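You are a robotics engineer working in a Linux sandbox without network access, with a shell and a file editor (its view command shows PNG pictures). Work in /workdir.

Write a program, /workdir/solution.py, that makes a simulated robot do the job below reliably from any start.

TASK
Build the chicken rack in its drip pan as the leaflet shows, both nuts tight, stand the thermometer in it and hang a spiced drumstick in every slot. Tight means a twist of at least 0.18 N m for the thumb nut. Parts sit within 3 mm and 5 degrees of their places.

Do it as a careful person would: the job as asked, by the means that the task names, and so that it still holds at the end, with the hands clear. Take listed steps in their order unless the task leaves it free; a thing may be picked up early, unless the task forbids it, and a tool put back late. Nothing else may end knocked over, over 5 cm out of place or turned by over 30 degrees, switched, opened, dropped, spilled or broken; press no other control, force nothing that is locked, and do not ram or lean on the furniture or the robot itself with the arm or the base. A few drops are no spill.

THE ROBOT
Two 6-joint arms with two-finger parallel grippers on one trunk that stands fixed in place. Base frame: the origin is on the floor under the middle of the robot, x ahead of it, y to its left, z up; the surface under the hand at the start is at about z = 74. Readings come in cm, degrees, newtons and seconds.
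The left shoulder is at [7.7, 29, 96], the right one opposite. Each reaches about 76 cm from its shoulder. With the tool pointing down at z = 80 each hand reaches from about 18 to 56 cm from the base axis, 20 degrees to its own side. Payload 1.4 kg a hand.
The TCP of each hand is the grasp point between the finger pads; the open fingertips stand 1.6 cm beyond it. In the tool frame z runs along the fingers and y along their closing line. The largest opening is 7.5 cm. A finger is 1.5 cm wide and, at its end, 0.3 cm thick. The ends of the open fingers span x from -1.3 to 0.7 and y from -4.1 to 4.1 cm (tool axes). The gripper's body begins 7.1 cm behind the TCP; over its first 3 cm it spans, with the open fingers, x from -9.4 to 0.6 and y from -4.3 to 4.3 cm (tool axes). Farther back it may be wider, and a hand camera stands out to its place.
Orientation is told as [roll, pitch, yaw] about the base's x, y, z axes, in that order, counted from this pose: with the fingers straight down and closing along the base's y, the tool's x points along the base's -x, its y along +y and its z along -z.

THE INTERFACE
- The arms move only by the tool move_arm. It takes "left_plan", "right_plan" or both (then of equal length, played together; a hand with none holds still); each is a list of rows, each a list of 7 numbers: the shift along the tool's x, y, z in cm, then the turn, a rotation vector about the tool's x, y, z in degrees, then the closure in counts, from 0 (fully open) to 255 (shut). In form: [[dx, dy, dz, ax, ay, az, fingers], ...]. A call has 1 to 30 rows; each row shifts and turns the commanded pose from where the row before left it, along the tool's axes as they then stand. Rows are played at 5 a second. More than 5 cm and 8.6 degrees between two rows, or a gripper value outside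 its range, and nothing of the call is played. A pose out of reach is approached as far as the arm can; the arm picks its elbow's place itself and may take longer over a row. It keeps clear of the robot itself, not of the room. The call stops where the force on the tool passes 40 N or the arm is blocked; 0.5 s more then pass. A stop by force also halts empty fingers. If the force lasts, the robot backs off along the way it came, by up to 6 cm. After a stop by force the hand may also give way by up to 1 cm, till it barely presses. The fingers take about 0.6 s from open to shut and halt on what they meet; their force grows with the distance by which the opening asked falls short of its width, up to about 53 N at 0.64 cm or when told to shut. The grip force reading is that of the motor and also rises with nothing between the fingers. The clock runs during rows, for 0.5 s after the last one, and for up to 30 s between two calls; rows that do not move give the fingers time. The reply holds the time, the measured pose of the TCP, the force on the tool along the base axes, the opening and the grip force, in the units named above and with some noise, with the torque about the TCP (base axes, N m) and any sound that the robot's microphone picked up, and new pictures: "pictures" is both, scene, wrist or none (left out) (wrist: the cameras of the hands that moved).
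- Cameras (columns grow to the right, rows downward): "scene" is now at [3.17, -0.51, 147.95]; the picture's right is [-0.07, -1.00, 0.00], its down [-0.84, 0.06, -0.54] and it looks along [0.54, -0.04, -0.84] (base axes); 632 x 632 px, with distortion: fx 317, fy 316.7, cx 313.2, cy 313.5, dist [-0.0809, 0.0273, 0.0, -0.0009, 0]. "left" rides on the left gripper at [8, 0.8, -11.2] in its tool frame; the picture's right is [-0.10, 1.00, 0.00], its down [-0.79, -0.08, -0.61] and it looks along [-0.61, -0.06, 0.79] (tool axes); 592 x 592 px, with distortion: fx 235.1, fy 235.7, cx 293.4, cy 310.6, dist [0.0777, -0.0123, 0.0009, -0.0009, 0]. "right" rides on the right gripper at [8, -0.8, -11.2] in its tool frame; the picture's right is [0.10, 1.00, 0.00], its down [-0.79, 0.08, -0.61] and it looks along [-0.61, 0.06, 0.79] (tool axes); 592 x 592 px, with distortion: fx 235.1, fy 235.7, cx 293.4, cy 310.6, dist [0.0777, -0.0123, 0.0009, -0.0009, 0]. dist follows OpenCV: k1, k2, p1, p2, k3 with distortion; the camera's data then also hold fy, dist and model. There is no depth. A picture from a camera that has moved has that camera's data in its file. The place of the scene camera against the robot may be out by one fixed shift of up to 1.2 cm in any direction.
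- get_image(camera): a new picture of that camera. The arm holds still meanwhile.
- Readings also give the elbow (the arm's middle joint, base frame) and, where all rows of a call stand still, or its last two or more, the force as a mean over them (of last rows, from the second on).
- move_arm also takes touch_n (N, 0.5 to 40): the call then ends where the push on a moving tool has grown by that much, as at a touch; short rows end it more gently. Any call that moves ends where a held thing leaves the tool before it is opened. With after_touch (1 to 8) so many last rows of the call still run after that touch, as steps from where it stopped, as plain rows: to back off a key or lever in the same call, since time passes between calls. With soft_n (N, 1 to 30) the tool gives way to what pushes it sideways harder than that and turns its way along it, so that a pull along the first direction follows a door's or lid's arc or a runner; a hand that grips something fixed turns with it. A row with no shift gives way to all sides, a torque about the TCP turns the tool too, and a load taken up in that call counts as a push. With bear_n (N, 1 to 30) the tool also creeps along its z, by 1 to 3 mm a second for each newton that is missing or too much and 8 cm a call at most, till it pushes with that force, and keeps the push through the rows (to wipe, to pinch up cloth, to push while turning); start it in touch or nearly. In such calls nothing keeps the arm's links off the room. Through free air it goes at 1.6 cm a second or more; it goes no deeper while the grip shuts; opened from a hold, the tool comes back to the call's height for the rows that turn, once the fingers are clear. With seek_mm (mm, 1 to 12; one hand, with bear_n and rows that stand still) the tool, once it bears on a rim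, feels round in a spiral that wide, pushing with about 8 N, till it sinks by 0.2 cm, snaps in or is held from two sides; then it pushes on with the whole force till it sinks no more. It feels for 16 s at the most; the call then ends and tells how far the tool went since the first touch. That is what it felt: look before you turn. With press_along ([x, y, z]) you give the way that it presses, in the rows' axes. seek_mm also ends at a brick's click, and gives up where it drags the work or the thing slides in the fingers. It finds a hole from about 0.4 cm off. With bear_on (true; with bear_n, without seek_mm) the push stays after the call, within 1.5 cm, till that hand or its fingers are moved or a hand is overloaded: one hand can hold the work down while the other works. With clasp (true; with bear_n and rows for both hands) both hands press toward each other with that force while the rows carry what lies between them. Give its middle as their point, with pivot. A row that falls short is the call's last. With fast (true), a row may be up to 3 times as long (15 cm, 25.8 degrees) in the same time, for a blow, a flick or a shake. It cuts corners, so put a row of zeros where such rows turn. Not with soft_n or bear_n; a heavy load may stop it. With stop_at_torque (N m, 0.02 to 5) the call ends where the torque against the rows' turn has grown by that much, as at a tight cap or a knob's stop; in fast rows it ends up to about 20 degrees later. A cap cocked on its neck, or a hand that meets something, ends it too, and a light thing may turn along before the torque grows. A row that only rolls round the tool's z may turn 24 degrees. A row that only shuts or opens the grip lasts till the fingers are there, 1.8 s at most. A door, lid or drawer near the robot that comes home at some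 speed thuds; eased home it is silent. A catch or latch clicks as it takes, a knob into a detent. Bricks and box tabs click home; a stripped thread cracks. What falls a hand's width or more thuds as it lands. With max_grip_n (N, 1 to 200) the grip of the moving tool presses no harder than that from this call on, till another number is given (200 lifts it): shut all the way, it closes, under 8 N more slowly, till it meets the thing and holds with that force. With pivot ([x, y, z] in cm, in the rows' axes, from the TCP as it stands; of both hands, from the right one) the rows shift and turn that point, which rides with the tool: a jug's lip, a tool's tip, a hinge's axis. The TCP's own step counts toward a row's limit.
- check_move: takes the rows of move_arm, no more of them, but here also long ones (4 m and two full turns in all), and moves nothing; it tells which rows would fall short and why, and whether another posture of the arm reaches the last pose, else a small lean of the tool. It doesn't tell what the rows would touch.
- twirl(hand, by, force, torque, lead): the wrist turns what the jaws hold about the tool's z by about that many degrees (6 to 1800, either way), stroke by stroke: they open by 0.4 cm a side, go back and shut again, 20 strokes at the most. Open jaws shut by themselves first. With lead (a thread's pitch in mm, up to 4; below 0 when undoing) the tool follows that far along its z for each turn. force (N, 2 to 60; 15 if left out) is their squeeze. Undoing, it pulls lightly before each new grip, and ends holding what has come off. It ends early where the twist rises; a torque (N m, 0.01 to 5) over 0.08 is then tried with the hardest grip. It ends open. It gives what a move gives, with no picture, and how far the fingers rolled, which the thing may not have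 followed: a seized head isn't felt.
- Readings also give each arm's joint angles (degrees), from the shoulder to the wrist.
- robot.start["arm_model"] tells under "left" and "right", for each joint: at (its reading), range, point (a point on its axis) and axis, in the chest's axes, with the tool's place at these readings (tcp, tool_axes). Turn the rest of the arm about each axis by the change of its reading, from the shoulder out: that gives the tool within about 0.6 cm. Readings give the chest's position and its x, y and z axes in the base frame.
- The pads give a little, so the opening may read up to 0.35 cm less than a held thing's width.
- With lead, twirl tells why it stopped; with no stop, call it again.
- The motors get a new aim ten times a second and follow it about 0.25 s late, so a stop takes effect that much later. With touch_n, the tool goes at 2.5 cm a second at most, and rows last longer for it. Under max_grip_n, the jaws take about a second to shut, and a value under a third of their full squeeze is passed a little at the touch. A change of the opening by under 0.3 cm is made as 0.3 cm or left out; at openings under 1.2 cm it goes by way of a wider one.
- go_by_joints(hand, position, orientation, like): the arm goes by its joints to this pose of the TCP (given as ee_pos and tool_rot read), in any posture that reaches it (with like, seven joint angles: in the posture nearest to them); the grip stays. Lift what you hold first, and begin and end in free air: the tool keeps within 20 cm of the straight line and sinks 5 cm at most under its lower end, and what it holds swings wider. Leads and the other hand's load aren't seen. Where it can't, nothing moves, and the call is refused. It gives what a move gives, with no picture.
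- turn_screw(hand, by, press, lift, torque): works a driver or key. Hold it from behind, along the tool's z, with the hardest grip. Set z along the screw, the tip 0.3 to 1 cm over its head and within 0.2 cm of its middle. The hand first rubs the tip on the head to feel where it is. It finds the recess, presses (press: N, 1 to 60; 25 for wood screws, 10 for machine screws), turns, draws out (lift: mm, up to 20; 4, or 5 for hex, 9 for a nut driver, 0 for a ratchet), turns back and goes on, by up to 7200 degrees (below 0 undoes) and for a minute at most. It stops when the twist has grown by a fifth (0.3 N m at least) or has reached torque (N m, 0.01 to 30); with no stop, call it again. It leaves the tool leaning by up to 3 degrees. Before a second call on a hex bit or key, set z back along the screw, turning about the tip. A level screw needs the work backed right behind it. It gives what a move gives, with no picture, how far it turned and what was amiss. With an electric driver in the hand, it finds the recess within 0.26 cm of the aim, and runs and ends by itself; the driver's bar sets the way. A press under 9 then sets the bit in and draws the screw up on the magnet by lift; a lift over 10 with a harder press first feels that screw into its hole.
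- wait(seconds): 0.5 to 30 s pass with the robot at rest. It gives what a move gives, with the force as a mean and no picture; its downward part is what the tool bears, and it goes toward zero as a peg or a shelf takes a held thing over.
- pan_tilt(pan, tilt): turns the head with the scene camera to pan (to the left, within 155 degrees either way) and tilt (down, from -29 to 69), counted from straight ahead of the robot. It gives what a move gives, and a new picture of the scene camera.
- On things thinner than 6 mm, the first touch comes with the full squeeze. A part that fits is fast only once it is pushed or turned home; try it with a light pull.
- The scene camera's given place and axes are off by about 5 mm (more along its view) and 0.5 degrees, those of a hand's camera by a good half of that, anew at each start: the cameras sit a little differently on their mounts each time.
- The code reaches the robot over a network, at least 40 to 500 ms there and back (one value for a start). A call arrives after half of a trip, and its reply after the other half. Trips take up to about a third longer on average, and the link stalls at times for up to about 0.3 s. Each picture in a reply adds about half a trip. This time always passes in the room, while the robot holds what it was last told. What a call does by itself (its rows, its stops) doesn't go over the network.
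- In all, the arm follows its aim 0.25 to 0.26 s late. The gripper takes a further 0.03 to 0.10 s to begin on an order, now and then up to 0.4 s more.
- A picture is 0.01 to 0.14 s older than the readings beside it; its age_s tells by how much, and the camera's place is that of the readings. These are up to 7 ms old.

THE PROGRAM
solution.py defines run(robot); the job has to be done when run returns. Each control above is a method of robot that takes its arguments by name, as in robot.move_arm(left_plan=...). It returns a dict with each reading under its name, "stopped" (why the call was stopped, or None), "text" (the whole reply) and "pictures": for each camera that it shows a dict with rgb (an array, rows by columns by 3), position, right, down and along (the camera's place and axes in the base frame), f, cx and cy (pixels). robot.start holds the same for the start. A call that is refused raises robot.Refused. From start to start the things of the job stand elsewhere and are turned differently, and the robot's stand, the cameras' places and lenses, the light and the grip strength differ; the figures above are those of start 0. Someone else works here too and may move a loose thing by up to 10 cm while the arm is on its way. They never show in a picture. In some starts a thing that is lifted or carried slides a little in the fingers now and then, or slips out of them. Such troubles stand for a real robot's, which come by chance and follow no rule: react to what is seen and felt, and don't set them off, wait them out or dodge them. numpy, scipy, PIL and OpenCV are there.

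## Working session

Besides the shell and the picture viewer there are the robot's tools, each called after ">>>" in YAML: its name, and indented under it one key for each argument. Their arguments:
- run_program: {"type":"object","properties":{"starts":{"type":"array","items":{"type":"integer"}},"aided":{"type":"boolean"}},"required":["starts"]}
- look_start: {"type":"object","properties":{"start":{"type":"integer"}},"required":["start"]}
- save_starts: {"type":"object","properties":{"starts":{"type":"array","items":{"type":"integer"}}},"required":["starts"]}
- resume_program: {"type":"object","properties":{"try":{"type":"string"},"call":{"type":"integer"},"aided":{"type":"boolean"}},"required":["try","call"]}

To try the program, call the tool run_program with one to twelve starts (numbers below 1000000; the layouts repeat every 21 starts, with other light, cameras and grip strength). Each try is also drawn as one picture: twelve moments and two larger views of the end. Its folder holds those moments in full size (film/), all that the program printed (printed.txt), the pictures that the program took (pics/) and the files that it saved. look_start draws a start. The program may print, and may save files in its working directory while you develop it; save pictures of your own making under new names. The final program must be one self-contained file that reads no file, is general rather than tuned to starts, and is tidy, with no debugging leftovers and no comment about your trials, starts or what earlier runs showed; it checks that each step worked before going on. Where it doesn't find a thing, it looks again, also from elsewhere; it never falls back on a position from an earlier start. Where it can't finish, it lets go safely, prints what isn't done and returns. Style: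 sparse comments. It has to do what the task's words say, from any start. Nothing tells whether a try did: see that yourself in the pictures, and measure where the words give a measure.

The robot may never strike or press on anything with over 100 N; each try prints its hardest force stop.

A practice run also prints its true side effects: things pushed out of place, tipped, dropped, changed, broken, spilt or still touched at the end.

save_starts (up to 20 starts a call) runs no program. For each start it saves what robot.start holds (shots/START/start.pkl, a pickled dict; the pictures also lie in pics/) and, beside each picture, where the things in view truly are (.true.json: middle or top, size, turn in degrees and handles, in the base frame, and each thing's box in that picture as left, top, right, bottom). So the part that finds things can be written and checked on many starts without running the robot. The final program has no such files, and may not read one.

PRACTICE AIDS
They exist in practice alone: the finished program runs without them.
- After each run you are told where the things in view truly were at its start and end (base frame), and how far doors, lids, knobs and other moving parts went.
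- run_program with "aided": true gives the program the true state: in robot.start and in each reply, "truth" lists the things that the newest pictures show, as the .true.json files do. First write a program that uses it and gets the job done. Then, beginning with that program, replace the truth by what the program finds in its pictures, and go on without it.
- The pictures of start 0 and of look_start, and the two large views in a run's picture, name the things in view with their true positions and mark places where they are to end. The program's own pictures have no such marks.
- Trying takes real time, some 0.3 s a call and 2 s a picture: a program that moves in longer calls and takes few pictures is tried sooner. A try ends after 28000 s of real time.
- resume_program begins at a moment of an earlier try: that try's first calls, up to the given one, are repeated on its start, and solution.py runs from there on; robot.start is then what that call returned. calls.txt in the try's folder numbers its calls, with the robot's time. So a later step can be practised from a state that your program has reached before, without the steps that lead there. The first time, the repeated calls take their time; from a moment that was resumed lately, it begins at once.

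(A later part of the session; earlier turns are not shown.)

```bash
cd /workdir && cat src/l_job.py
```

```text
# ---------------------------------------------------------------- the job

RAIL = FLOOR + SHOULDER
BOSS = 2.0
HANG = PLATE - 4.48
KNOB_OUT = 3.4
ENTRY = (7.5, 5, KNOB_OUT + 0.3)
OVERRUN = 0.1  # a pushed knob ends this far ahead of the fingertips
NUT_TRAVEL = 0.6
PITCH = 0.1
FREE_TURN = 0.88 * 360 * NUT_TRAVEL / PITCH
SNUG, ENOUGH, TIGHT = 0.1, 0.23, 0.33
PAN_RANGE = (35.0, 47.0)
FRAME = ('upright', 'brace', 'rail', 'nut')
TRIES = 7


def bridging(T, half, near, far):
    """The pose T with its near and far ends raised."""
    return T @ pose((near + far) / 2 * Z, Ry(math.degrees((near - far) / (2 * half))))


class Job(Carrier):
    turned = FREE_TURN
    retrying = 0
    trouble = None
    looked_over = False

    def in_pan(self, *point):
        return self.world.pose(self.pan) @ pose(point)

    def post(self, end):
        return max(self.world.all('upright'), key=lambda t: end * t.local[0, 3])

    def across(self, height, level):
        """The pose midway between the uprights, as they stand at that height."""
        near, far = (apply(self.world.pose(self.post(end)), height * Z) for end in (-1, 1))
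        T = self.in_pan(0, 0, level)
        return pose(np.r_[(near + far)[:2] / 2, T[2, 3]], Rz(heading(far - near) - heading(T[:, 0])) @ T[:3, :3])

    def watch(self, arm, points, *unlike):
        """Brings up the other hand for a second view; gives both cameras."""
        other = self.arms[arm.other]
        self.face(other, points, 16, 35, 15, [np.mean(points, 0) - self.world.camera(arm.hand)[0][:3, 3], *unlike])
        return [arm.hand, other.hand]

    def descent(self, tip):
        """The line along which a tip of the held thing goes down: that of the shoulder alone, if it is steep enough."""
        rates = self.hop.arm.rates(apply(self.hop.thing.local, tip))[:3, 1]
        return rates / rates[2] if angle(rates / rates[2], Z) < 17 else Z

    def level(self, T, tip):
        """Takes a tip of the held thing up or down to its height in that pose; it may touch."""
        arm, point = self.hop.arm, apply(self.hop.thing.local, tip)
        if self.descent(tip) is Z:
            arm.glide(self.aim(T), 0.25, 0 * Z, point)
        else:
            arm.dip(self.miss(T, tip)[2], point)

    def hover(self, entry, aside, cameras, within, tip):
        """Sets a tip of the held thing just over its place in the entry pose, or a little aside."""
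        arm, thing, line = self.hop.arm, self.hop.thing, self.descent(tip)

        def place():
            return shifted(entry(), aside + 0.45 * line)

        if self.miss(place(), tip)[2] > 0:
            arm.glide(self.aim(place()), point=apply(thing.local, tip))
        else:
            self.level(place(), tip)
        for k in range(3):
            before = self.pan.local
            self.confirm(cameras, self.pan, thing)
            say('  over', self.miss(place(), tip))  # DEV
            if k and norm(gap(before, self.pan.local)) > 0.5 and norm(self.miss(place(), tip)[:2]) > 0.6:
                self.world.unsettle(thing, 0.3)
                raise Trouble('the %s drags the pan along' % thing.kind)
            if arm.settle(self.aim(place()), apply(thing.local, tip), within, line) < 2.5:
                break

    def seat(self, entry, cameras, within, tip=(0, 0, 0), size=(0.25, 0.25, 0), swing=0, deeper=0.0):
        """Lowers a tip of the held thing into the opening that it meets at the entry pose, feeling about if need be."""
        arm, thing = self.hop.arm, self.hop.thing

        def height():
            return self.miss(entry(), tip)[2]

        for attempt in range(7):
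            self.hover(entry, 0.06 * math.sqrt(attempt) * (Rz(137 * attempt) @ X) * np.sign(size), cameras, within, tip)
            for k in range(2):
                if height() > -0.35:
                    self.level(shifted(entry(), -0.55 * Z), tip)
                    say('  down', self.miss(entry(), tip), arm.force, self.descent(tip))  # DEV
                if height() > -0.2 and not k and (swing or attempt % 2 or self.descent(tip) is Z or not size[0]):
                    here = self.aim(shifted(entry(), (height() - 0.05) * Z))
                    arm.stir(here, apply(thing.local, tip), size, 0.6 + 0.1 * attempt, swing)
                    say('  stir', self.miss(entry(), tip), arm.force)  # DEV
            if height() < -0.3:
                if deeper:  # a long thing that has not gone in tips in the fingers instead
                    self.level(shifted(entry(), -(0.55 + deeper) * Z), tip)
                    self.world.unsettle(thing, 0.06)
                    say('  deep', self.miss(entry(), tip), arm.force)  # DEV
                self.confirm(cameras, self.pan, thing)
                say('  seen', self.miss(entry(), tip))  # DEV
                if height() < -0.25 - 0.8 * deeper and norm(self.miss(entry(), tip)[:2]) < 0.45:
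                    return
        raise Trouble('the %s did not go in' % thing.kind)

    def check(self, thing, goal, cameras, tips, within):
        """Makes sure that a thing sits in its place."""
        world = self.world
        self.jostle()
        world.loosen(thing, (0.08, 0.08, 0.15, 1, 0.7, 0.5))
        for _ in range(2):
            self.confirm(cameras, self.pan, thing)
            say('  left', *[gap(goal(), world.pose(thing), tip)[:3] for tip in tips])  # DEV
            if all((abs(gap(goal(), world.pose(thing), tip)[:3]) < within).all() for tip in tips):
                thing.done = True
                return thing
            world.unsettle(thing, 0.15)
        raise Trouble('the %s does not sit right' % thing.kind)

    def leave(self, goal, cameras, tips):
        return self.check(self.let_go(self.pan), goal, cameras, tips, 0.3)

    def review(self, thing):
        """Opens the step of a part again if it has been pushed out of its place."""
        before = thing.local
        self.seek(thing)
        thing.done &= bool(norm(gap(before, thing.local) / np.repeat([0.7, 5 + 15 * (thing.kind in ROUND)], 3)) < 1)
        if not thing.done:
            raise Trouble('the %s has left its place' % thing.kind)

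    def jostle(self):
        """Allows for the play of the uprights in their seats."""
        for t in self.world.all('upright'):
            if t.done:
                self.world.loosen(t, (0.04, 0.04, 0, 0.03, 0.03, 0.3))

    def shift_pan(self, goal):
        world, T = self.world, self.world.pose(self.pan)
        way = [between(T, goal, 0.5), goal]
        hop = cheapest(self.hops(self.pan, self.options(self.pan, [T, T], 1.6), self.options(self.pan, way, 1.0), way))
        if not hop:
            return
        self.take(hop)
        hop.arm.glide(self.aim(goal), 0.4, 2 * unit(gap(T, goal)[:3]))
        self.let_go()
        T = world.pose(self.pan)
        world.put(self.pan, pose((*T[:2, 3], TABLE), Rz(heading(T[:, 0]))), lying(0.4, 1.5))
        self.confirm([hop.arm.hand], self.pan)

    def place_pan(self):
        """Slides the pan along the table, if that is needed to reach all of the rack."""
        T = self.world.pose(self.pan)
        if self.pan.done or PAN_RANGE[0] < T[0, 3] < PAN_RANGE[1]:
            return
        if self.hop:
            self.discard()
        way = max(np.clip(T[0, 3], PAN_RANGE[0] + 3, PAN_RANGE[1] - 3), self.on_top(12.5, 0)[0]) - T[0, 3]
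        goals = [shifted(T, way * Rz(a) @ X) for a in range(-20, 21, 5)]
        self.shift_pan(max(goals, key=lambda goal: room_for(self.world, self.pan, goal)))
        self.pan.done = True

    def fit_upright(self, end):
        def goal():
            return self.in_pan(end * SPAN, 0, FLOOR)

        arm = self.bring('upright', lambda: from_above(goal()))
        cameras = self.watch(arm, apply(goal(), [(0, -4, 1), (0, 4, 1)]))
        self.confirm(cameras, self.pan, arm.load)
        self.seat(lambda: shifted(goal(), (SEAT - FLOOR) * Z), cameras, (0.07, 0.07, 0.25, 1, 1.5, 0.5))
        arm.glide(self.aim(goal()), 0.25, -Z)
        thing = self.leave(goal, cameras, [(0, -5, 0), (0, 5, 0), (0, 0, 8)])
        self.world.assume(thing, lambda T: [*T[:2, 2], T[2, 3] - FLOOR], [0.001, 0.001, 0.03])

    def fit_brace(self):
        def goal(near=0.0, far=0.0):
            return bridging(self.across(CHEEK, FLOOR + FOOT + 0.6), 12.5, near, far)

        def way():
            """Its near end goes up to the near upright first; the raised far end then swings in."""
            slanted = [pose((x - 12.85, 0, 2), Rz(a) @ Ry(-13)) @ pose(12.85 * X)
                       for x, a in ((1.8, 10), (0.13, 8), (0.13, 0))]
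            return [goal() @ T for T in slanted + [pose(1.8 * Z), pose()]]

        for post in self.world.all('upright') * bool(self.retrying):
            self.review(post)
        arm = self.bring('brace', way)
        brace, outside = arm.load, self.miss(goal())[2] > 4
        # Between the uprights it cannot slide lengthwise, whatever the pictures suggest.
        brace.free[0] = outside
        cameras = self.watch(arm, apply(goal(), [(-12, 0, 1), (-10, 0, 3)]), Z)
        for k in (1, 2) if outside else ():
            self.confirm(cameras, self.pan, brace)
            arm.glide(self.aim(way()[k]))
            if k == 1:
                arm.settle(self.aim(way()[k]), brace.local[:3, 3], (0.1, 0.3, 0.25, 2, 1, 1))
                brace.free[0] = 0
            say('  in', self.miss(way()[k]), arm.force)  # DEV
        self.confirm(cameras, self.pan, brace)
        self.seat(lambda: goal(1.1, 2.4), cameras, (0.12, 0.07, 0.25, 2, 0.8, 0.7), -12.5 * X, (0, 0.3, 0), deeper=0.5)

        # Loose between the fingers and led from side to side, it drops into its far cradle too.
        low = shifted(arm.tool, goal()[:3, 1:3] @ (0.3 * Z - apply(inv(goal()) @ arm.tool, 1.2 * Z))[1:])
        with contextlib.suppress(Dropped):
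            arm.jaws(0, 3)  # eased first, so that it does not roll as the jaws part
        with contextlib.suppress(Dropped):
            arm.jaws(1.53)
        for y in (0.6, -0.6, 0.9, -0.9, 0):
            for _ in range(2):
                with contextlib.suppress(Dropped):
                    arm.glide(shifted(low, y * goal()[:3, 1]), 0.15, 0 * Z)
                    break
        self.let_go(self.pan)
        self.check_brace(brace, goal)

    def check_brace(self, brace, goal):
        """Tells from both sides whether each end lies in its cradle, on it or beside it, or whether it has rolled."""
        self.world.put(brace, goal(), lying(0.1, 0.3), self.pan)
        for arm in sorted(self.arms.values(), key=lambda arm: -norm(gap(arm.tool, goal())[:3])):
            self.face(arm, apply(goal(), np.outer([-11, -6, 0, 6, 11], X)), 20, 35, 25, [X, Z])
        views = [self.picture(hand) for hand in HANDS]
        self.world.match(views, [], [brace])
        poses = [goal(near, far) @ pose((a + b) / 2 * Y, Rz(math.degrees((b - a) / 25)))
                 for (near, a), (far, b) in itertools.product([(0, 0), (1.1, 0), (0, 1.8), (0, -1.8)], repeat=2)]
        poses += [goal(0.65, 0.65) @ pose(R=Rx(roll)) for roll in (45, -45)]
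        score, wrong = self.world.choose(views, brace, poses, 0.1 + 0.03 * self.retrying)
        say('  left', *[gap(goal(), self.world.pose(brace), tip)[:3] for tip in (-12 * X, 12 * X)])  # DEV
        brace.free[0], brace.lost = 0, score < SEEN + 0.2
        if wrong or brace.lost:
            raise Trouble('the brace does not sit right')
        brace.done = True

    def fit_rail(self):
        def goal():
            return self.across(STUD_TOP, RAIL)

        def onto(end, near, far):
            T, top = bridging(goal(), SPAN, near, far), apply(self.world.pose(self.post(end)), STUD_TOP * Z)
            return shifted(T, (top - apply(T, end * SPAN * X)) * [1, 1, 0])

        arm, stud = self.bring('rail', lambda: from_above(goal())), STUD_TOP - SHOULDER
        cameras = self.watch(arm, apply(goal(), [(-SPAN, 0, 1), (-SPAN, 0, -2), (-12, 0, 4)]))
        self.confirm(cameras, self.pan, arm.load)
        self.seat(lambda: onto(-1, stud, stud + 1.3), cameras, (0.04, 0.04, 0.25, 2, 0.8, 0.4), -SPAN * X)
        cameras = self.watch(arm, apply(goal(), [(SPAN, 0, 1), (SPAN, 0, -2), (12, 0, 2.5)]))
        self.seat(lambda: onto(1, 0.3, stud), cameras, (0.04, 0.04, 0.25, 2, 0.6, 0.7), SPAN * X)
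        arm.glide(self.aim(goal()), 0.25, -Z)
        self.leave(goal, cameras, [(x, y, 0) for x in (-SPAN, SPAN) for y in (-2, 2)])

    def rack_part(self, kind, point):
        parts = [t for t in self.world.all(kind) if t.known and t.parent is self.pan]
        return next((t for t in parts if norm(t.local[:3, 3] - point) < 2), None)

    def feel_stud(self, entry, cameras):
        """Rests the held nut on the stud, beside its hole; gives its height there."""
        arm, nut = self.hop.arm, self.hop.thing
        self.hover(entry, 0.4 * Y, cameras, (0.15, 0.1, 0.3, 2, 2, 30), 0 * Z)
        for _ in range(2):
            self.level(shifted(entry(), 0.4 * Y - 0.55 * Z), 0 * Z)
        say('  felt', self.miss(entry()), arm.force)  # DEV
        if self.miss(entry())[2] < -0.42:
            self.world.unsettle(nut, 0.3)
            raise Trouble('the nut does not meet its stud')
        self.world.unsettle(nut, 0.08)
        self.world.assume(nut, lambda T: gap(entry(), arm.tool @ T)[2:3], [0.05])
        self.confirm(cameras, self.pan, nut)
        say('  felt', self.miss(entry()), arm.force)  # DEV
        return self.miss(entry())[2]

    def fit_nut(self, end):
        def goal(height=0.0):
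            return pose(apply(self.world.pose(self.post(end)), (SHOULDER + PLATE + height) * Z))

        nut = self.rack_part('nut', (end * SPAN, 0, RAIL + PLATE))
        if not nut or gap(goal(), self.world.pose(nut))[2] > NUT_TRAVEL + 0.3:
            arm = self.bring('nut', lambda: from_above(goal()))
            nut = arm.load
            points = np.r_[1.5 * circle(6) + 0.7 * Z, [-0.5 * Z, -2.5 * Z]]
            cameras = self.watch(arm, apply(self.world.pose(nut), points))
            self.confirm(cameras, self.pan, nut)
            top = 1.08 + self.feel_stud(lambda: goal(1.15), cameras)
            first, last = sweep(arm, nut, goal()[:3, 3], inv(nut.local))
            swing = np.clip((first - last) / 2 - abs(wrap((first + last) / 2)), 5, 35)
            self.seat(lambda: goal(top), cameras, (0.04, 0.04, 0.25, 2, 2, 30), size=(0.17, 0.17, 0), swing=swing)
            self.level(goal(top - 0.7), 0 * Z)
            say('  home', self.miss(goal(top)), arm.force)  # DEV
            self.turned = 0
            self.leave(lambda: goal(NUT_TRAVEL), cameras, [0 * Z, 2 * Z]).done = False
        self.tighten(nut, goal)

    def tighten(self, nut, goal):
        """Screws the nut down stroke by stroke, until the torque is well above what it was while it ran free."""
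        world = self.world
        for elbow in (STRETCHED, STRETCHED - 4, 0):
            options = [(arm, grip.pose, *sweep(arm, nut, goal()[:3, 3], grip.pose, elbow))
                       for arm in self.arms.values() for grip in GRIPS['nut'] if grip.pose[2, 2] < -0.25]
            arm, grip, first, last = max(options, key=lambda o: min(o[2] - o[3], 200) * (150 - angle(o[1][:3, 2], -Z))
                                         - norm(o[0].tool[:3, 3] - goal()[:3, 3]))
            if first - last >= 24:
                break
        if first - last < 10:
            raise Trouble('the nut is out of reach')
        point, opening, lag = inv(grip)[:3, 3], 4.2, np.zeros(3)
        say('TURN', arm.hand, first, last, angle(grip[:3, 2], -Z))  # DEV

        def tool(a):
            return pose(world.pose(nut)[:3, 3], Rz(a)) @ grip

        def now():
            return (first + last) / 2 + wrap(heading((arm.tool @ inv(grip))[:, 0]) - (first + last) / 2)

        def swing(to, rest=0, push=None, aside=0 * Z):
            a = now()
            rows = 3 + int(max(abs(to - a) / 14, abs(arm.solve(tool(to)) - arm.q)[:5].max() / 5))
            path = [shifted(tool(a + t * (to - a)), t * aside) for t in eased(rows)]
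            arm.follow(arm.solve(np.array(path)), rest, push, point, fast=bool(abs(to - a) > 5 * rows))
            return a - now()

        def locate():
            world.loosen(nut, (0.02, 0.02, 0.05, 0, 0, 0))
            self.confirm([arm.hand, 'scene'], self.pan)
            stud = apply(inv(world.pose(self.pan)), goal()[:3, 3])
            world.assume(nut, lambda T: [*T[:2, 2], *(T[:2, 3] - stud[:2])], [0.005, 0.005, 0.03, 0.03])

        def take_hold(look):
            """Swings the open fingers back, allowing for how they fell short of the nut before, and shuts them."""
            for k in range(5):
                if k:
                    swing(first - 14)
                swing(first, aside=lag)
                miss = gap(arm.tool, tool(first), point)[:3]
                lag[:] = np.clip(lag + 0.6 * miss, -0.4, 0.4)
                if look or k == 3:
                    locate()
                    look, miss = False, gap(arm.tool, tool(first), point)[:3]
                say('  back', miss, lag)  # DEV
                if norm(miss) < 0.25 + 0.05 * k:
                    arm.jaws(0, 200 if self.turned + first - last > FREE_TURN else 30)
                    if 2.4 < arm.width < 3.2:
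                        return
                    arm.jaws(opening)
                    look = True
            nut.lost = True
            raise Trouble('the fingers missed the nut')

        def tight():
            return torques[-1] > TIGHT or sum(torque > ENOUGH for torque in torques[-9:]) > 4

        def screw():
            step = 8 if torques[-1] > SNUG else max(22, FREE_TURN - 1.5 * (first - last) - 100 - self.turned)
            step = max(swing(max(last, now() - step), 2, -Z), 4)
            self.turned += step
            nut.local = shifted(nut.local, -np.clip(gap(goal(), world.pose(nut))[2], 0, PITCH * step / 360) * Z)
            reading = arm.reply[arm.hand + '_ft_torque'][2]
            if self.turned < FREE_TURN and reading < 2 * TIGHT:
                idle.append((now(), reading))
            else:
                nearest = sorted(idle, key=lambda entry: abs(entry[0] - now()))[:3]
                torques.append(reading - np.median([free for _, free in nearest] or 0.05))
            say('  stroke %.0f at %.0f sum %.0f' % (step, now(), self.turned), 'h %.2f' % gap(goal(), world.pose(nut))[2], gap(tool(now()), arm.tool, point)[:5], arm.force, arm.reply[arm.hand + '_ft_torque'], arm.width, '%.2f' % torques[-1])  # DEV

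        middle = (first + last) / 2
        away = unit(Z - tool(middle)[:3, 2])
        if arm.clearance(arm.solve(np.array([shifted(tool(a), BACK * away) for a in (first, middle, last)]))).min() < 2:
            self.park(self.arms[arm.other])
        arm.jaws(opening)
        arm.travel(arm.solve(shifted(tool(middle), BACK * away)))
        self.confirm([arm.hand], self.pan, nut)
        arm.glide(tool(middle))
        idle, torques, most = [], [0], max(self.turned, FREE_TURN) + 1200
        for stroke in itertools.count():
            take_hold(stroke % 4 == 0)
            while now() > last + 5 and not tight() and self.turned < most:
                screw()
            arm.closure = round(255 * (1 - opening / OPEN))
            arm.follow([arm.q], 1, 0 * Z)
            if tight() or self.turned >= most:
                break
        say('TIGHT', '%.0f' % self.turned, '%.2f' % torques[-1], stroke)  # DEV
        arm.shift(BACK * unit(Z - arm.tool[:3, 2]))
        self.jostle()
        self.confirm([arm.hand], self.pan, nut)
        if not tight() or gap(goal(), world.pose(nut))[2] > 0.25:
            raise Trouble('the nut is not tight')
        nut.done = True

    def fit_thermometer(self):
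        def goal(height=0.0):
            return pose(apply(self.world.pose(self.world.one('rail')), BOSS * Z) + (height - 2.95) * Z)

        arm = self.bring('thermometer', lambda: [goal(9.5), goal(4.5), goal()])
        cameras = self.watch(arm, apply(goal(), [3 * Z, 7 * Z]))
        self.confirm(cameras, self.pan, arm.load)
        if self.miss(goal())[2] > 6:
            self.seat(lambda: goal(7.1), cameras, (0.06, 0.06, 0.25, 2, 2, 30), -4.15 * Z)
        for height in (5, 3, 1.5, 0):
            arm.glide(self.aim(goal(height)), 0.4, 0 * Z)
            say('  down', self.miss(goal()), arm.force)  # DEV
        self.leave(goal, cameras, [3.5 * Z])

    def slide_in(self, goal):
        """Leads a drumstick into a slot with its knob raised, and lets go a little short of its place."""
        neck, unsure = 3.6 * Z, self.retrying
        for _ in range(3):
            arm = self.bring('drumstick', lambda: [goal(out, 0.9) for out in ENTRY])
            world, thing, cameras, taken = self.world, arm.load, [arm.hand], arm.load.local
            unsure += not self.confirm(cameras, self.pan, thing) or norm(gap(taken, thing.local, neck)[:3]) > 0.3
            if not self.slid(taken):
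                break
        if unsure:
            cameras = self.watch(arm, apply(world.pose(thing), [KNOB * Z, 0 * Z, -4 * Z]))
            world.unsettle(thing, 0.3)
            self.confirm(cameras[::-1], self.pan, thing)
        for _ in range(2):
            if norm(self.miss(goal(5.8, 0.9), neck) / np.repeat([1, 12], 3)) > 0.8:
                arm.glide(self.aim(goal(5.8, 0.9)))
                self.confirm(cameras, self.pan, thing)
        arm.settle(self.aim(goal(5.8, 0.9)), apply(thing.local, neck), (0.1, 0.3, 0.15, 4, 4, 5))
        arm.glide(self.aim(goal(ENTRY[-1], 0.9)), 0.5, 0 * Z)
        self.confirm(cameras, self.pan, thing)
        say('  in', self.miss(goal(), neck), arm.force)  # DEV
        if (abs(self.miss(goal(), KNOB * Z)[:2]) > (0.6, 0.85)).any():
            raise Trouble('the drumstick did not go into its slot')
        self.level(goal(ENTRY[-1], 0.2), neck)
        off = self.miss(goal(), KNOB * Z)[:3] * [0, 1, 0]
        world.put(self.let_go(self.pan), shifted(goal(), off), np.zeros(6), self.pan)
        return thing, cameras

    def push_home(self, thing, goal):
        """Pushes a knob along its slot with the shut fingertips, which stop where it is home."""
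        outward, grips = unit(gap(goal(), goal(9))[:3]), GRIPS['drumstick']
        turns = [(arm, reach.cost + grips[i].cost, (goal() @ reach.spin @ grips[i].pose)[:3, :3])
                 for (arm, i), reach in self.options(thing, [goal(out, 0.9) for out in ENTRY], 1.0).items()]
        arm, _, R = min(turns, key=lambda option: option[1] + 3 * outward @ option[2][:, 2])

        def tool(out, height=0.3):
            return pose(apply(goal(out + 1.5, height), KNOB * Z), R) @ pose(-1.2 * Z)

        def room(T):
            return gripper_shape(0.2).distance(apply(inv(T) @ goal(), KNOB_SKIN)).min()

        self.park(self.arms[arm.other])
        arm.jaws(0.2)
        arm.travel(arm.solve(tool(6, 1)))
        arm.glide(tool(5.2))
        self.confirm([arm.hand], self.pan)
        arm.settle(tool(5.2), TIP * Z, (0.2, 0.4, 0.15, 6, 6, 6))
        stop = OVERRUN + min(out for out in np.arange(KNOB_OUT - 0.4, 4.7, 0.02) if room(tool(out)) > 0)
        for k in range(3):
            if k:
                arm.glide(tool(4.8), 0.5, 0 * Z)
            arm.glide(tool(stop), 0.3, 0 * Z)
            short = room(arm.tool) - OVERRUN
            say('  pushed', arm.hand, R[:, 2], gap(tool(stop), arm.tool, TIP * Z)[:3], arm.force, 'stop %.2f short %.2f' % (stop, short))  # DEV
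            if short < 0.1:
                break
            stop -= 0.6 * min(short, 0.25)
        arm.shift(2.5 * (outward + Z))
        arm.jaws(3.5)
        self.world.put(thing, goal(), np.zeros(6), self.pan)
        return [arm.hand]

    def hang_drumstick(self, side, x):
        world = self.world

        def goal(out=KNOB_OUT, height=0.0):
            T = world.pose(world.one('rail'))
            return pose(apply(T, (x, side * out, 0)) + (HANG + height) * Z, Rz(heading(T[:, 0]) + 90))

        def off():
            return apply(inv(goal()), world.pose(thing)[:3, 3]) * [side, 1, 1]

        def hanging():
            return (abs(off()) < (1.3, 0.5, 0.5)).all()

        def check(cameras):
            world.loosen(thing, (0.1, 0.25, 0.1, 0.5, 0.5, 0))
            seen = self.confirm(cameras, self.pan, thing)
            say('  hung', off(), seen)  # DEV
            if not (seen and hanging()):
                cameras = self.watch(self.arms[cameras[0]], apply(goal(), [KNOB * Z, 0 * Z, -4 * Z]))
                world.unsettle(thing, 0.2)
                if not (self.confirm(cameras, self.pan, thing) and hanging()):
                    raise Trouble('the drumstick does not hang right')

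        thing = self.rack_part('drumstick', (x, side * KNOB_OUT, RAIL + HANG))
        if not (thing and hanging()):
            thing, cameras = self.slide_in(goal)
            check(cameras)
        # One that hangs is not given up because the pushes keep failing.
        thing.done = self.retrying > 3
        for _ in range(2):
            check(self.push_home(thing, goal))
            if off()[0] < 0.24:
                break
        thing.done = True

    def look_over(self):
        """Looks at the finished rack from both sides, and more closely at what does not show in its place."""
        world = self.world
        for hand, arm in self.arms.items():
            row = [t for t in world.things if t.kind in STALK and t.done and SIDE[hand] * t.local[1, 3] > -1]
            self.park(self.arms[arm.other])
            self.face(arm, [self.in_pan(x, SIDE[hand] * 5, RAIL - 4)[:3, 3] for x in SLOTS], 22, 35, 15, [X, Z])
            self.confirm([hand], self.pan)
            edges = world.match([self.views[-1]], row, search=False)
            say('  over', np.array([edges[t][0] / max(edges[t][1], 1e-3) for t in row]))  # DEV
            for thing in row:
                if edges[thing][0] < SEEN * edges[thing][1] - 0.3:
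                    self.review(thing)
        self.looked_over = True

    def steps(self):
        """The leaflet's steps: their names, the part and where it ends in the pan, and what does it."""
        ends, bind = {1: 'far', -1: 'near'}, functools.partial
        for end in (1, -1):
            yield 'the %s upright' % ends[end], 'upright', (end * SPAN, 0, FLOOR), bind(self.fit_upright, end)
        yield 'the brace', 'brace', (0, 0, FLOOR + FOOT + 0.6), self.fit_brace
        yield 'the rail', 'rail', (0, 0, RAIL), self.fit_rail
        for end in (-1, 1):
            yield 'the %s nut' % ends[end], 'nut', (end * SPAN, 0, RAIL + PLATE), bind(self.fit_nut, end)
        yield 'the thermometer', 'thermometer', (0, 0, RAIL + BOSS - 2.95), self.fit_thermometer
        for n, (side, x) in enumerate(itertools.product((-1, 1), SLOTS[::-1]), 1):
            yield 'drumstick %d' % n, 'drumstick', (x, side * KNOB_OUT, RAIL + HANG), bind(self.hang_drumstick, side, x)

    def open_steps(self):
        parts = [(name, self.rack_part(kind, point), action) for name, kind, point, action in self.steps()]
        steps = {name: action for name, part, action in parts if not (part and part.done)}
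        if not self.looked_over:
            steps['the last check'] = self.look_over
        if self.home is not None and 'the thermometer' not in steps:
            return {'putting back the block': self.put_back, **steps}
        return steps

    def attempt(self, action):
        try:
            action()
            return True
        except (Trouble, self.robot.Refused, ValueError, IndexError) as trouble:
            self.trouble = trouble
            say('TROUBLE', trouble, [f.name + str(f.lineno) for f in traceback.extract_tb(trouble.__traceback__)[1:] if f.name[-1] != '2'])  # DEV
            return False

    def work(self):
        for hand in HANDS:
            self.world.see_fingers(self.world.view(hand, self.robot.start['pictures'][hand]))
        if any(self.attempt(self.survey) for _ in range(3)):
            for thing in self.world.things:
                if thing.kind in GRIPS and not thing.known:
                    self.attempt(functools.partial(self.seek, thing))
            self.build()

    def build(self):
        """Works through the steps; one that keeps failing is left out, unless the rack does not stand without it."""
        tries = collections.Counter()
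        while True:
            steps = [step for step in self.open_steps().items() if tries[step[0]] < TRIES or step[0].endswith(FRAME)]
            if not steps or tries[steps[0][0]] == TRIES:
                break
            name, action = steps[0]
            self.retrying, tries[name] = tries[name], tries[name] + 1
            say('STEP', name, self.arms['right'].reply['time'], self.arms['left'].reply['time']); checkpoint(self, name)  # DEV
            if self.attempt(self.place_pan) and self.attempt(action):
                for arm in self.arms.values():
                    arm.mishaps.clear()
            else:
                print('Trouble with %s: %s.' % (name, self.trouble))
                for _ in range(2):
                    if self.attempt(lambda: self.recover(isinstance(self.trouble, Dropped), self.retrying % 2)):
                        break
        for _ in range(3):
            if self.hop:
                self.attempt(self.discard)
        for arm in self.arms.values():
            self.attempt(functools.partial(self.park, arm))
```

```bash
cd /workdir && cat src/f_world.py
```

```text
# ---------------------------------------------------------------- what is known of the room

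PLAY_SD = np.array([0.06, 0.06, 0.07, 0.12, 0.12, 0.1])
SLACK = np.array([0.15, 0.08, 0.06, 0.07, 0.1, 0.08])
ARM_ERRORS = {
    'offset': (0, [1.0, 1.0, 1.0, 1.8, 1.8, 1.8]),
    'play': (0, PLAY_SD),
    'slack': (SLACK, 0.7 * SLACK),
    'sag': ([0, 0.04, 0.05, 0.5, 0.5, 0], [0, 0.04, 0.05, 0.3, 0.3, 0]),
    'base': (0, [0.5, 0.5, 0.4, 0.6, 0.6, 0.1]),
    'mount': (0, [0.2, 0.2, 0.35, 0.25, 0.25, 0.25]),
}
HEAD_SD = np.array([0.6, 0.6, 0.9, 0.5, 0.5, 0.5])
SEEN, SURE = 0.45, 0.75
FAINT = {'block': 0.6}
PAD = 0.8 * Z
ROUND = ('nut', 'thermometer', 'drumstick')
MASS = {'pan': 0, 'upright': 0.15, 'brace': 0.1, 'rail': 0.4, 'drumstick': 0.08, 'thermometer': 0.03, 'nut': 0.01,
        'block': 0.08}
BALANCE = {'upright': 4.5, 'drumstick': -1.9, 'thermometer': 3.3}


def twist(x):
    return pose(x[:3], turn(x[3:]))


def twist_of(T):
    return np.r_[T[:3, 3], turn_of(T)]


def adjoint(T):
    A = np.zeros((6, 6))
    A[:3, :3] = A[3:, 3:] = T[:3, :3]
    A[:3, 3:] = np.radians(np.cross(T[:3, 3], T[:3, :3].T).T)
    return A


def tool_pose(reply, hand):
    return pose(reply[hand + '_ee_pos'], rolled(*reply[hand + '_tool_rot']) @ DOWN)


def lying(shift, spin):
    return np.array([shift, shift, 0.02, 0.05, 0.05, spin])


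def whole(thing, apart):
    """The pan for a part that sits in it, unless that part is to be taken by itself."""
    return thing.parent if isinstance(thing.parent, Thing) and thing not in apart else thing


class Thing:
    def __init__(self, kind, slot):
        self.kind, self.shape, self.slot = kind, SHAPES[kind], slot
        self.local = np.eye(4)
        self.parent = None
        self.known = self.lost = self.done = False
        self.free = np.ones(6)


class Match:
    """The edge points of one thing in one picture."""

    def __init__(self, thing, shape, points, relative, J):
        self.thing, self.shape, self.points, self.relative, self.J = thing, shape, points, relative, J
        self.share = self.firm = 0.0

    def linearise(self, view, x):
        M = self.relative @ twist(x)
        P = apply(M, self.points[:, :3])
        self.uv, D = view.slope(P)
        D = D @ M[:3, :3]
        piece = np.einsum('nij,nj->ni', D, self.points[:, 3:6])
        normal = unit(piece[:, ::-1] * [1, -1])
        outward = np.einsum('nij,nj->ni', D, self.points[:, 6:9])
        self.normal = normal * np.where((normal * outward).sum(1) < 0, -1, 1)[:, None]
        self.length = np.minimum(np.linalg.norm(piece, axis=1) / 4, 1)
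        self.flow = np.concatenate([D, np.radians(np.cross(self.points[:, None, :3], D))], 2)
        self.A = np.einsum('ni,nij->nj', self.normal, self.flow)
        self.noise = np.hypot(0.6, self.shape.rough * view.f[0] / P[:, 2])

    def spread(self, cov):
        return np.sqrt(np.maximum(np.einsum('ni,ij,nj->n', self.A, cov, self.A), 0))

    def measure(self, view, reach):
        """Normal equations for the pose; a common outward bias of the edges is left free."""
        reach = np.maximum(reach, 2.5 * self.noise)
        offset, clear = view.find_edges(self.uv, self.normal, self.points[:, 9], reach)
        scale = np.maximum(self.noise, reach / 3)
        weight = self.length * clear / (1 + (offset / scale / 1.5) ** 2) ** 2 / (1.3 * scale) ** 2
        self.good = (abs(offset) < 1.8 * self.noise) & (clear > 0.2)
        ways = self.length[:, None] * (self.normal @ circle(16)[:8, :2].T) ** 2
        self.share = self.length @ self.good / self.length.sum()
        self.firm = min(self.share, 0.1 + ((self.good @ ways + 0.7) / (ways.sum(0) + 0.7)).min())
        A = np.c_[self.A, 0.7 * self.noise]
        H, g = A.T @ (weight[:, None] * A), A.T @ (weight * offset)
        k = H[:6, 6] / (H[6, 6] + 1)
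        return H[:6, :6] - np.outer(k, H[6, :6]), g[:6] - k * g[6]


class World:
    """One Kalman filter over the errors of the arms and cameras and the poses of all things."""

    def __init__(self, start):
        self.size = 0
        self.rng = np.random.default_rng(0)
        self.slots = {(h, part): self.reserve() for h in HANDS for part in ARM_ERRORS}
        self.slots['head'] = self.reserve()
        counts = {'upright': 2, 'nut': 2, 'board': 2, 'drumstick': 2 * len(SLOTS)}
        self.things = [Thing(kind, self.reserve()) for kind in SHAPES for _ in range(counts.get(kind, 1))]
        self.x = np.zeros(self.size)
        sd = np.zeros(self.size)
        sd[self.slots['head']] = HEAD_SD
        self.q, self.told, self.width, self.mount = {}, {}, {}, {}
        self.side = {h: np.zeros(6) for h in HANDS}
        for h in HANDS:
            for part, prior in ARM_ERRORS.items():
                self.x[self.slots[h, part]], sd[self.slots[h, part]] = prior
        self.P = np.diag(sd ** 2)
        self.read(start)
        self.aim, self.adrift = dict(self.told), set()
        self.head = camera_pose(start['pictures']['scene'])
        for h in HANDS:
            self.mount[h] = inv(self.told[h]) @ camera_pose(start['pictures'][h])

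    def reserve(self):
        self.size += 6
        return slice(self.size - 6, self.size)

    def all(self, kind):
        return [t for t in self.things if t.kind == kind]

    def one(self, kind):
        return self.all(kind)[0]

    def held(self, hand):
        return next((t for t in self.things if t.known and t.parent == hand), None)

    def read(self, reply):
        for h in HANDS:
            self.note(h, tool_pose(reply, h), np.delete(np.array(reply[h + '_joint angles'], float), 2), 0.3)
            self.width[h] = float(reply[h + '_width'])

    def note(self, hand, T, q, weight):
        """Takes in the tool's pose as read, with joint angles that count by the given weight."""
        F, trust = forward(hand, q), np.array([4, 4, 4, 1, 1, 1])
        J = jacobian(hand, q, F[:3, 3]) * trust[:, None]
        q = q + np.linalg.solve(J.T @ J + weight * np.eye(6), J.T @ (gap(F, T) * trust))
        if hand in self.q:
            moved = np.maximum(abs(q - self.q[hand]) - 0.06, 0)
            self.shake(hand, moved / 3 + moved.max() / 15)
            self.side[hand] = np.clip(self.side[hand] + (q - self.q[hand]) / (SLACK + 0.05), -1, 1)
        self.q[hand], self.told[hand] = q, T

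    def shake(self, hand, amount):
        keep, i = np.exp(-amount * np.ones(6)), self.slots[hand, 'play']
        self.x[i] *= keep
        self.P[i] *= keep[:, None]
        self.P[:, i] *= keep
        self.P[i, i] += np.diag((1 - keep ** 2) * PLAY_SD ** 2)

    def torque(self, hand, q):
        load = self.held(hand)
        return weight_torque(hand, q) + (MASS[load.kind] * self.burden(hand, q) if load else 0)

    def burden(self, hand, q):
        """The joints' torques for each kilogram of what the hand holds."""
        load = self.held(hand)
        if not load:
            return np.zeros(6)
        return force_torque(hand, q, -9.81 * Z, apply(load.local, BALANCE.get(load.kind, 0) * Z))

    def error(self, hand, part):
        return self.x[self.slots[hand, part]]

    def joint_error(self, hand, q, side=None):
        return (self.error(hand, 'offset') + self.error(hand, 'play') + self.error(hand, 'sag') * self.torque(hand, q)
                - self.error(hand, 'slack') * (self.side[hand] if side is None else side))

    def base(self, hand):
        return pose(shoulder(hand)) @ twist(self.error(hand, 'base')) @ pose(-shoulder(hand))

    def joints(self, hand):
        return self.q[hand] + self.joint_error(hand, self.q[hand])

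    def frame(self, what):
        """The pose of a thing, a hand or the room, and how it hangs on the state."""
        if isinstance(what, Thing):
            return self.attached(self.frame(what.parent), what.local, what.slot)
        J = np.zeros((6, self.size))
        if what is None:
            return np.eye(4), J
        q = self.joints(what)
        T = forward(what, q)
        own = np.kron(np.eye(2), T[:3, :3].T) @ jacobian(what, q, T[:3, 3])
        J[:, self.slots[what, 'offset']] = J[:, self.slots[what, 'play']] = own
        J[:, self.slots[what, 'sag']] = own * self.torque(what, q)
        J[:, self.slots[what, 'slack']] = -own * self.side[what]
        J[:, self.slots[what, 'base']] = adjoint(inv(T) @ pose(shoulder(what)))
        return self.base(what) @ T, J

    @staticmethod
    def attached(frame, local, slot):
        J = adjoint(inv(local)) @ frame[1]
        J[:, slot] += np.eye(6)
        return frame[0] @ local, J

    def camera(self, name):
        if name == 'scene':
            i = self.slots['head']
            return self.attached(self.frame(None), self.head @ twist(self.x[i]), i)
        i = self.slots[name, 'mount']
        return self.attached(self.frame(name), self.mount[name] @ twist(self.x[i]), i)

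    def pose(self, what):
        if isinstance(what, Thing):
            return self.pose(what.parent) @ what.local
        return np.eye(4) if what is None else self.base(what) @ forward(what, self.joints(what))

    def relative(self, thing, to):
        (T, J), (B, K) = self.frame(thing), self.frame(to)
        return inv(B) @ T, J - adjoint(inv(T) @ B) @ K

    def put(self, thing, T, sd, parent=None):
        thing.local, thing.parent, thing.known, thing.free = inv(self.pose(parent)) @ T, parent, True, np.ones(6)
        self.P[thing.slot] = 0
        self.P[:, thing.slot] = 0
        self.loosen(thing, sd)

    def loosen(self, thing, sd, axes=np.eye(3), about=None):
        """Adds doubt along and about the given axes, which stand at the thing's origin or at a given point."""
        T = self.pose(thing)
        A = adjoint(inv(T) @ pose(T[:3, 3] if about is None else about, axes)) * np.outer(thing.free, sd)
        self.P[thing.slot, thing.slot] += A @ A.T

    def hand_over(self, thing, parent):
        local, J = self.relative(thing, parent)
        self.P[thing.slot] = J @ self.P
        self.P[:, thing.slot] = self.P @ J.T
        thing.local, thing.parent = local, parent

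    def respin(self, thing, spin):
        """Turns the frame of a thing that looks the same after that turn."""
        A = adjoint(inv(spin))
        self.P[thing.slot] = A @ self.P[thing.slot]
        self.P[:, thing.slot] = self.P[:, thing.slot] @ A.T
        thing.local = thing.local @ spin

    def assume(self, thing, miss, sd):
        """Takes it as measured that miss(the thing's pose in its parent) is zero."""
        r = np.asarray(miss(thing.local), float)
        J = np.zeros((len(r), self.size))
        J[:, thing.slot] = np.array([miss(thing.local @ twist(1e-3 * e)) - r for e in np.eye(6)]).T * 1e3
        K = self.P @ J.T @ np.linalg.inv(J @ self.P @ J.T + np.diag(np.square(sd)))
        self.correct(-K @ r, K @ J @ self.P)

    def correct(self, change, gained):
        self.P -= (gained + gained.T) / 2
        self.x += change
        for t in self.things:
            t.local = t.local @ twist(change[t.slot])

    def state(self):
        return self.x.copy(), self.P.copy(), [t.local for t in self.things]

    def restore(self, state):
        self.x[:], self.P[:] = state[:2]
        for t, local in zip(self.things, state[2]):
            t.local = local

    def unsettle(self, thing, size, jump=0.0):
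        """Allows for a slide of about that size in the fingers or on the ground, from a random start."""
        T, sd = pose(self.pose(thing)[:3, 3]), lying(1, min(40 / thing.shape.extent, 12)) * [1, 1, 0, 0, 0, 1]
        if thing.parent in HANDS:
            T, sd = self.pose(thing.parent) @ pose(PAD), np.array([1, 0.15, 1, 2, 12, 2])
            sd[3:] *= 2.5 if thing.kind in ROUND else 1
        elif thing.parent:
            sd = np.array([1, 1, 1, 4, 4, 4])
        own = inv(self.pose(thing)) @ T
        slide = own @ twist(self.rng.normal(size=6) * sd * jump) @ inv(own)
        thing.local = thing.local @ twist(thing.free * twist_of(slide))
        self.loosen(thing, sd * size, T[:3, :3], T[:3, 3])

    def overlap(self, thing):
        """How deep the edges of a thing, or the core of one without edges, lie in other things."""
        P = apply(self.pose(thing), (thing.shape.edges if len(thing.shape.edges) else thing.shape.balls)[:, :3])
        others = [t for t in self.things if t.known and thing not in (t, t.parent)]
        return -min(t.shape.distance(apply(inv(self.pose(t)), P), np.zeros(len(P))).min(initial=0) for t in others)

    def match(self, views, things, skip=(), search=True):
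        """Fits what is in sight to the pictures; gives the edges found and sought, for wholes and for the things."""
        sums = collections.defaultdict(lambda: np.zeros(2))
        for view in views:
            for m in self.then(view).see(view, skip, search):
                shares = np.array([m.firm, FAINT.get(m.thing.kind, 1)])
                sums[whole(m.thing, things)] += math.sqrt(m.length.sum()) * shares
        return sums

    def follow(self, views, things, tries=(0.1, 0.1, 0.2, 0.2, 0.3, 0.3, 0.5, 0.5, 0.8, 0.8)):
        """Gives the share of edges found for what is in sight; the given things are sought nearby if they fit badly."""
        for thing in things:
            self.unsettle(thing, 0.02)
        before = self.state()
        seen = {t: found / sought for t, (found, sought) in self.match(views, things).items() if sought > 2.5}
        doubtful = [t for t in things if seen.get(t, 1) < SURE]
        if doubtful:
            self.restore(before)
            self.match(views, things, [t for t in self.things if t in doubtful or t.parent in doubtful])
        for thing in doubtful:
            before, first = self.state(), thing.local
            others = [t for t in self.things if whole(t, doubtful) is not thing]
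            found, shown = self.match(views, doubtful, others)[thing] + [0, 1e-9]
            best, sunk = (found / shown + 0.06, self.state()), self.overlap(thing) + 0.05
            for k, size in enumerate(tries):
                if best[0] < SURE + 0.04:
                    self.restore(before)
                    self.unsettle(thing, size, size * (k % 2))
                    self.match(views[::-1 if k % 2 else 1], doubtful, others)
                    state, slide = self.state(), norm(gap(first, thing.local, apply(inv(first), PAD))[:3])
                    found, sought = self.match(views, doubtful, others, False)[thing]
                    score = (found + 0.2 * max(shown - sought, 0)) / max(shown, sought, 2.5)
                    score -= 0.05 * (size + min(slide, 2) * (thing.parent in HANDS))
                    score -= 0.7 * max(self.overlap(thing) - sunk, 0)
                    if score > max(best[0], SEEN):
                        best = score, state
            self.restore(best[1])
            seen[thing] = best[0]
        return seen

    def choose(self, views, thing, poses, bonus):
        """Gives a thing the one of several poses that fits best, the first with a bonus; tells its score and number."""
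        before, others, results = self.state(), [t for t in self.things if t is not thing], []
        for k, T in enumerate(poses):
            self.restore(before)
            self.put(thing, T, np.array([0.05, 0.15, 0.08, 1, 0.3, 0.7]), thing.parent)
            found, sought = self.match(views, [thing], others)[thing]
            results.append((found / max(sought, 2.5) + bonus * (k == 0), k, self.state()))
        say('  choose', np.array([r[0] for r in results]))  # DEV
        self.restore(max(results)[2])
        return max(results)[:2]

    def then(self, view):
        """The same room, with the arms as they stood for that picture."""
        past = copy.copy(self)
        past.q, past.side, past.width, past.head = view.readings
        return past

    def view(self, camera, picture):
        view = View(camera, picture)
        if camera == 'scene':
            self.head = view.told
        else:
            self.note(camera, view.told @ inv(self.mount[camera]), self.q[camera], 0.1)
        view.readings = dict(self.q), dict(self.side), dict(self.width), self.head
        return view

    def hidden(self, camera, eye, P, but=None):
        out = self.behind_robot(camera, eye, P)
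        for t in self.things:
            if t.known and t is not but:
                B = inv(self.pose(t))
                out |= t.shape.hides(apply(B, eye), apply(B, P))
        return out

    def behind_robot(self, camera, eye, P):
        out = STAND.hides(eye, P, 1.0 * (camera == 'scene'))
        for h in HANDS:
            T, (_, points, axes) = self.pose(h), chain(h, self.joints(h))
            grow = 0.1 if h == camera else 0.4
            out |= gripper_shape(round(self.width[h], 1)).hides(apply(inv(T), eye), apply(inv(T), P), grow)
            if h != camera:
                balls, D = arm_balls(h, points, axes) - eye, P - eye
                t = np.clip(balls @ D.T / (D * D).sum(1), 0, 1)
                out |= (np.linalg.norm(t[..., None] * D - balls[:, None], axis=2) < ARM_RADII[:, None]).any(0)
        return out

    def matches(self, view, skip):
        C, K = self.camera(view.camera)
        found = []
        for t in self.things:
            if t.known and t not in skip and (t.kind != 'table' or view.camera == 'scene'):
                T, J = self.frame(t)
                M = inv(C) @ T
                E = t.shape.outline(inv(M)[:3, 3])
                E = E[view.inside(apply(M, E[:, :3]))]
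                ends = view.project(apply(M, E[:, :3] + E[:, 3:6])) - view.project(apply(M, E[:, :3]))
                share = np.clip(np.linalg.norm(ends, axis=1) / 2.5, 1e-3, 1)
                E[:, 3:6] /= share[:, None]
                E = E[np.diff(np.floor(np.cumsum(share)), prepend=0) > 0]
                found.append(Match(t, t.shape, E, M, J - adjoint(inv(M)) @ K))
        if not found:
            return []
        hidden = self.hidden(view.camera, C[:3, 3], np.vstack([apply(C @ m.relative, m.points[:, :3]) for m in found]))
        for m, mask in zip(found, np.split(hidden, np.cumsum([len(m.points) for m in found]))):
            m.points = m.points[~mask]
        return [m for m in found if len(m.points) >= 8]

    def see_fingers(self, view):
        """Learns from the open fingers in the picture how a hand's camera sits on its mount."""
        hand, i = view.camera, self.slots[view.camera, 'mount']
        mount, shape = self.mount[hand] @ twist(self.x[i]), gripper_shape(OPEN)
        J = np.zeros((6, self.size))
        J[:, i] = -adjoint(mount)
        match = Match(None, shape, np.c_[shape.edges[:, :9], shape.edges[:, 12]], inv(mount), J)
        self.fit(view, [match], 0.6)
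        return match.firm

    def see(self, view, skip=(), search=True):
        matches = self.matches(view, skip)
        if matches:
            self.fit(view, matches, 0.4, search)
        return matches

    def fit(self, view, matches, enough, search=True):
        J = np.vstack([m.J for m in matches])
        jitter = []
        for m in matches:
            P = m.points[:, :3]
            shift = 0.3 * m.shape.rough + 0.15 * norm(apply(m.relative, P.mean(0))) / view.f[0]
            A = adjoint(pose(P.mean(0))) * np.repeat([shift, math.degrees(shift / (norm(P.std(0)) + 0.5))], 3)
            jitter.append(A @ A.T)
        S = J @ self.P @ J.T + block_diag(*jitter)
        blocks = [slice(6 * k, 6 * k + 6) for k in range(len(matches))]
        x, eye = np.zeros(len(S)), np.eye(len(S))

        def solve(x, reach, use):
            H, g = np.zeros_like(S), np.zeros(len(S))
            for m, i in zip(matches, blocks):
                m.linearise(view, x[i])
                own, pull = m.measure(view, np.full(len(m.points), reach))
                if use(m):
                    H[i, i], g[i] = own, pull + own @ x[i]
            cov = np.linalg.solve(eye + S @ H, S)
            return cov @ g, cov, H

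        # First the errors that shift the whole picture, then those of single things.
        x = self.search(view, matches, blocks, x, S) if search else x
        own = {m: self.P[m.thing.slot, m.thing.slot] if m.thing else S for m in matches}
        steady = [m for m in matches if not search or np.mean(m.spread(own[m])) < 3] or matches
        for reach in (6, 4, 3):
            x, cov, _ = solve(x, reach, lambda m: m in steady and (reach > 3 or m.share > 0.25))
        for m, i in zip(matches, blocks):
            if m not in steady:
                x = self.search(view, [m], [i], x, cov)
        for reach in (4, 3, 2.2):
            x, _, _ = solve(x, reach, lambda m: True)
        for reach in (2, 1.8):
            x, _, H = solve(x, reach, lambda m: m.firm > enough)
        if sum(m.length.sum() * (m.share - enough) for m in matches) > 0:
            G = self.P @ J.T
            self.correct(G @ np.linalg.solve(S, x), G @ np.linalg.solve(eye + H @ S, H) @ G.T)
        else:
            for m in matches:
                m.firm = min(m.firm, enough)

    def search(self, view, matches, blocks, start, cov):
        """A random search, narrowing round by round, for the likely errors that lay the edges on the picture's."""
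        values, vectors = np.linalg.eigh((cov + cov.T) / 2)
        root = vectors * np.sqrt(np.maximum(values, 0))
        for m, i in zip(matches, blocks):
            m.linearise(view, start[i])
        flow = np.vstack([m.flow @ root[i] for m, i in zip(matches, blocks)])
        pick = self.rng.permutation(len(flow))[:350]
        uv, normal, length, look = (np.concatenate(v)[pick] for v in zip(
            *[(m.uv, m.normal, m.length, m.points[:, 9]) for m in matches]))
        _, sizes, ways = np.linalg.svd(np.einsum('ni,nij->nj', normal, flow[pick]), full_matrices=False)
        sizes = sizes[:8] / math.sqrt(len(pick))
        sizes = sizes[sizes > 0.6]
        if not len(sizes):
            return start
        ways = ways[:len(sizes)]
        flow = (flow[pick] @ ways.T).reshape(-1, len(sizes))
        weights = (field_weights(normal, look) * (length / length.sum())[:, None]).astype(np.float32).ravel()
        best = np.zeros((1, len(sizes)))
        for blur, step in ((5, 99), (5, 6), (2.5, 4), (2.5, 2), (1.2, 1.5), (1.2, 0.7)):
            blur = min(blur, 5 if sizes[0] > 5 else 2.5 if sizes[0] > 2 else 1.2)
            steps = self.rng.normal(size=(400, len(sizes))) * np.minimum(1.2, step / sizes / math.sqrt(len(sizes)))
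            tries = np.r_[best, best[self.rng.integers(len(best), size=400)] + steps]
            seen = view.at(view.edge_field(blur), uv + (tries @ flow.T).reshape(len(tries), -1, 2))
            score = seen.reshape(len(tries), -1) @ weights - 0.004 * (tries ** 2).sum(1)
            best = tries[np.argsort(-score)[:12]]
        return start + root @ ways.T @ best[0]
```

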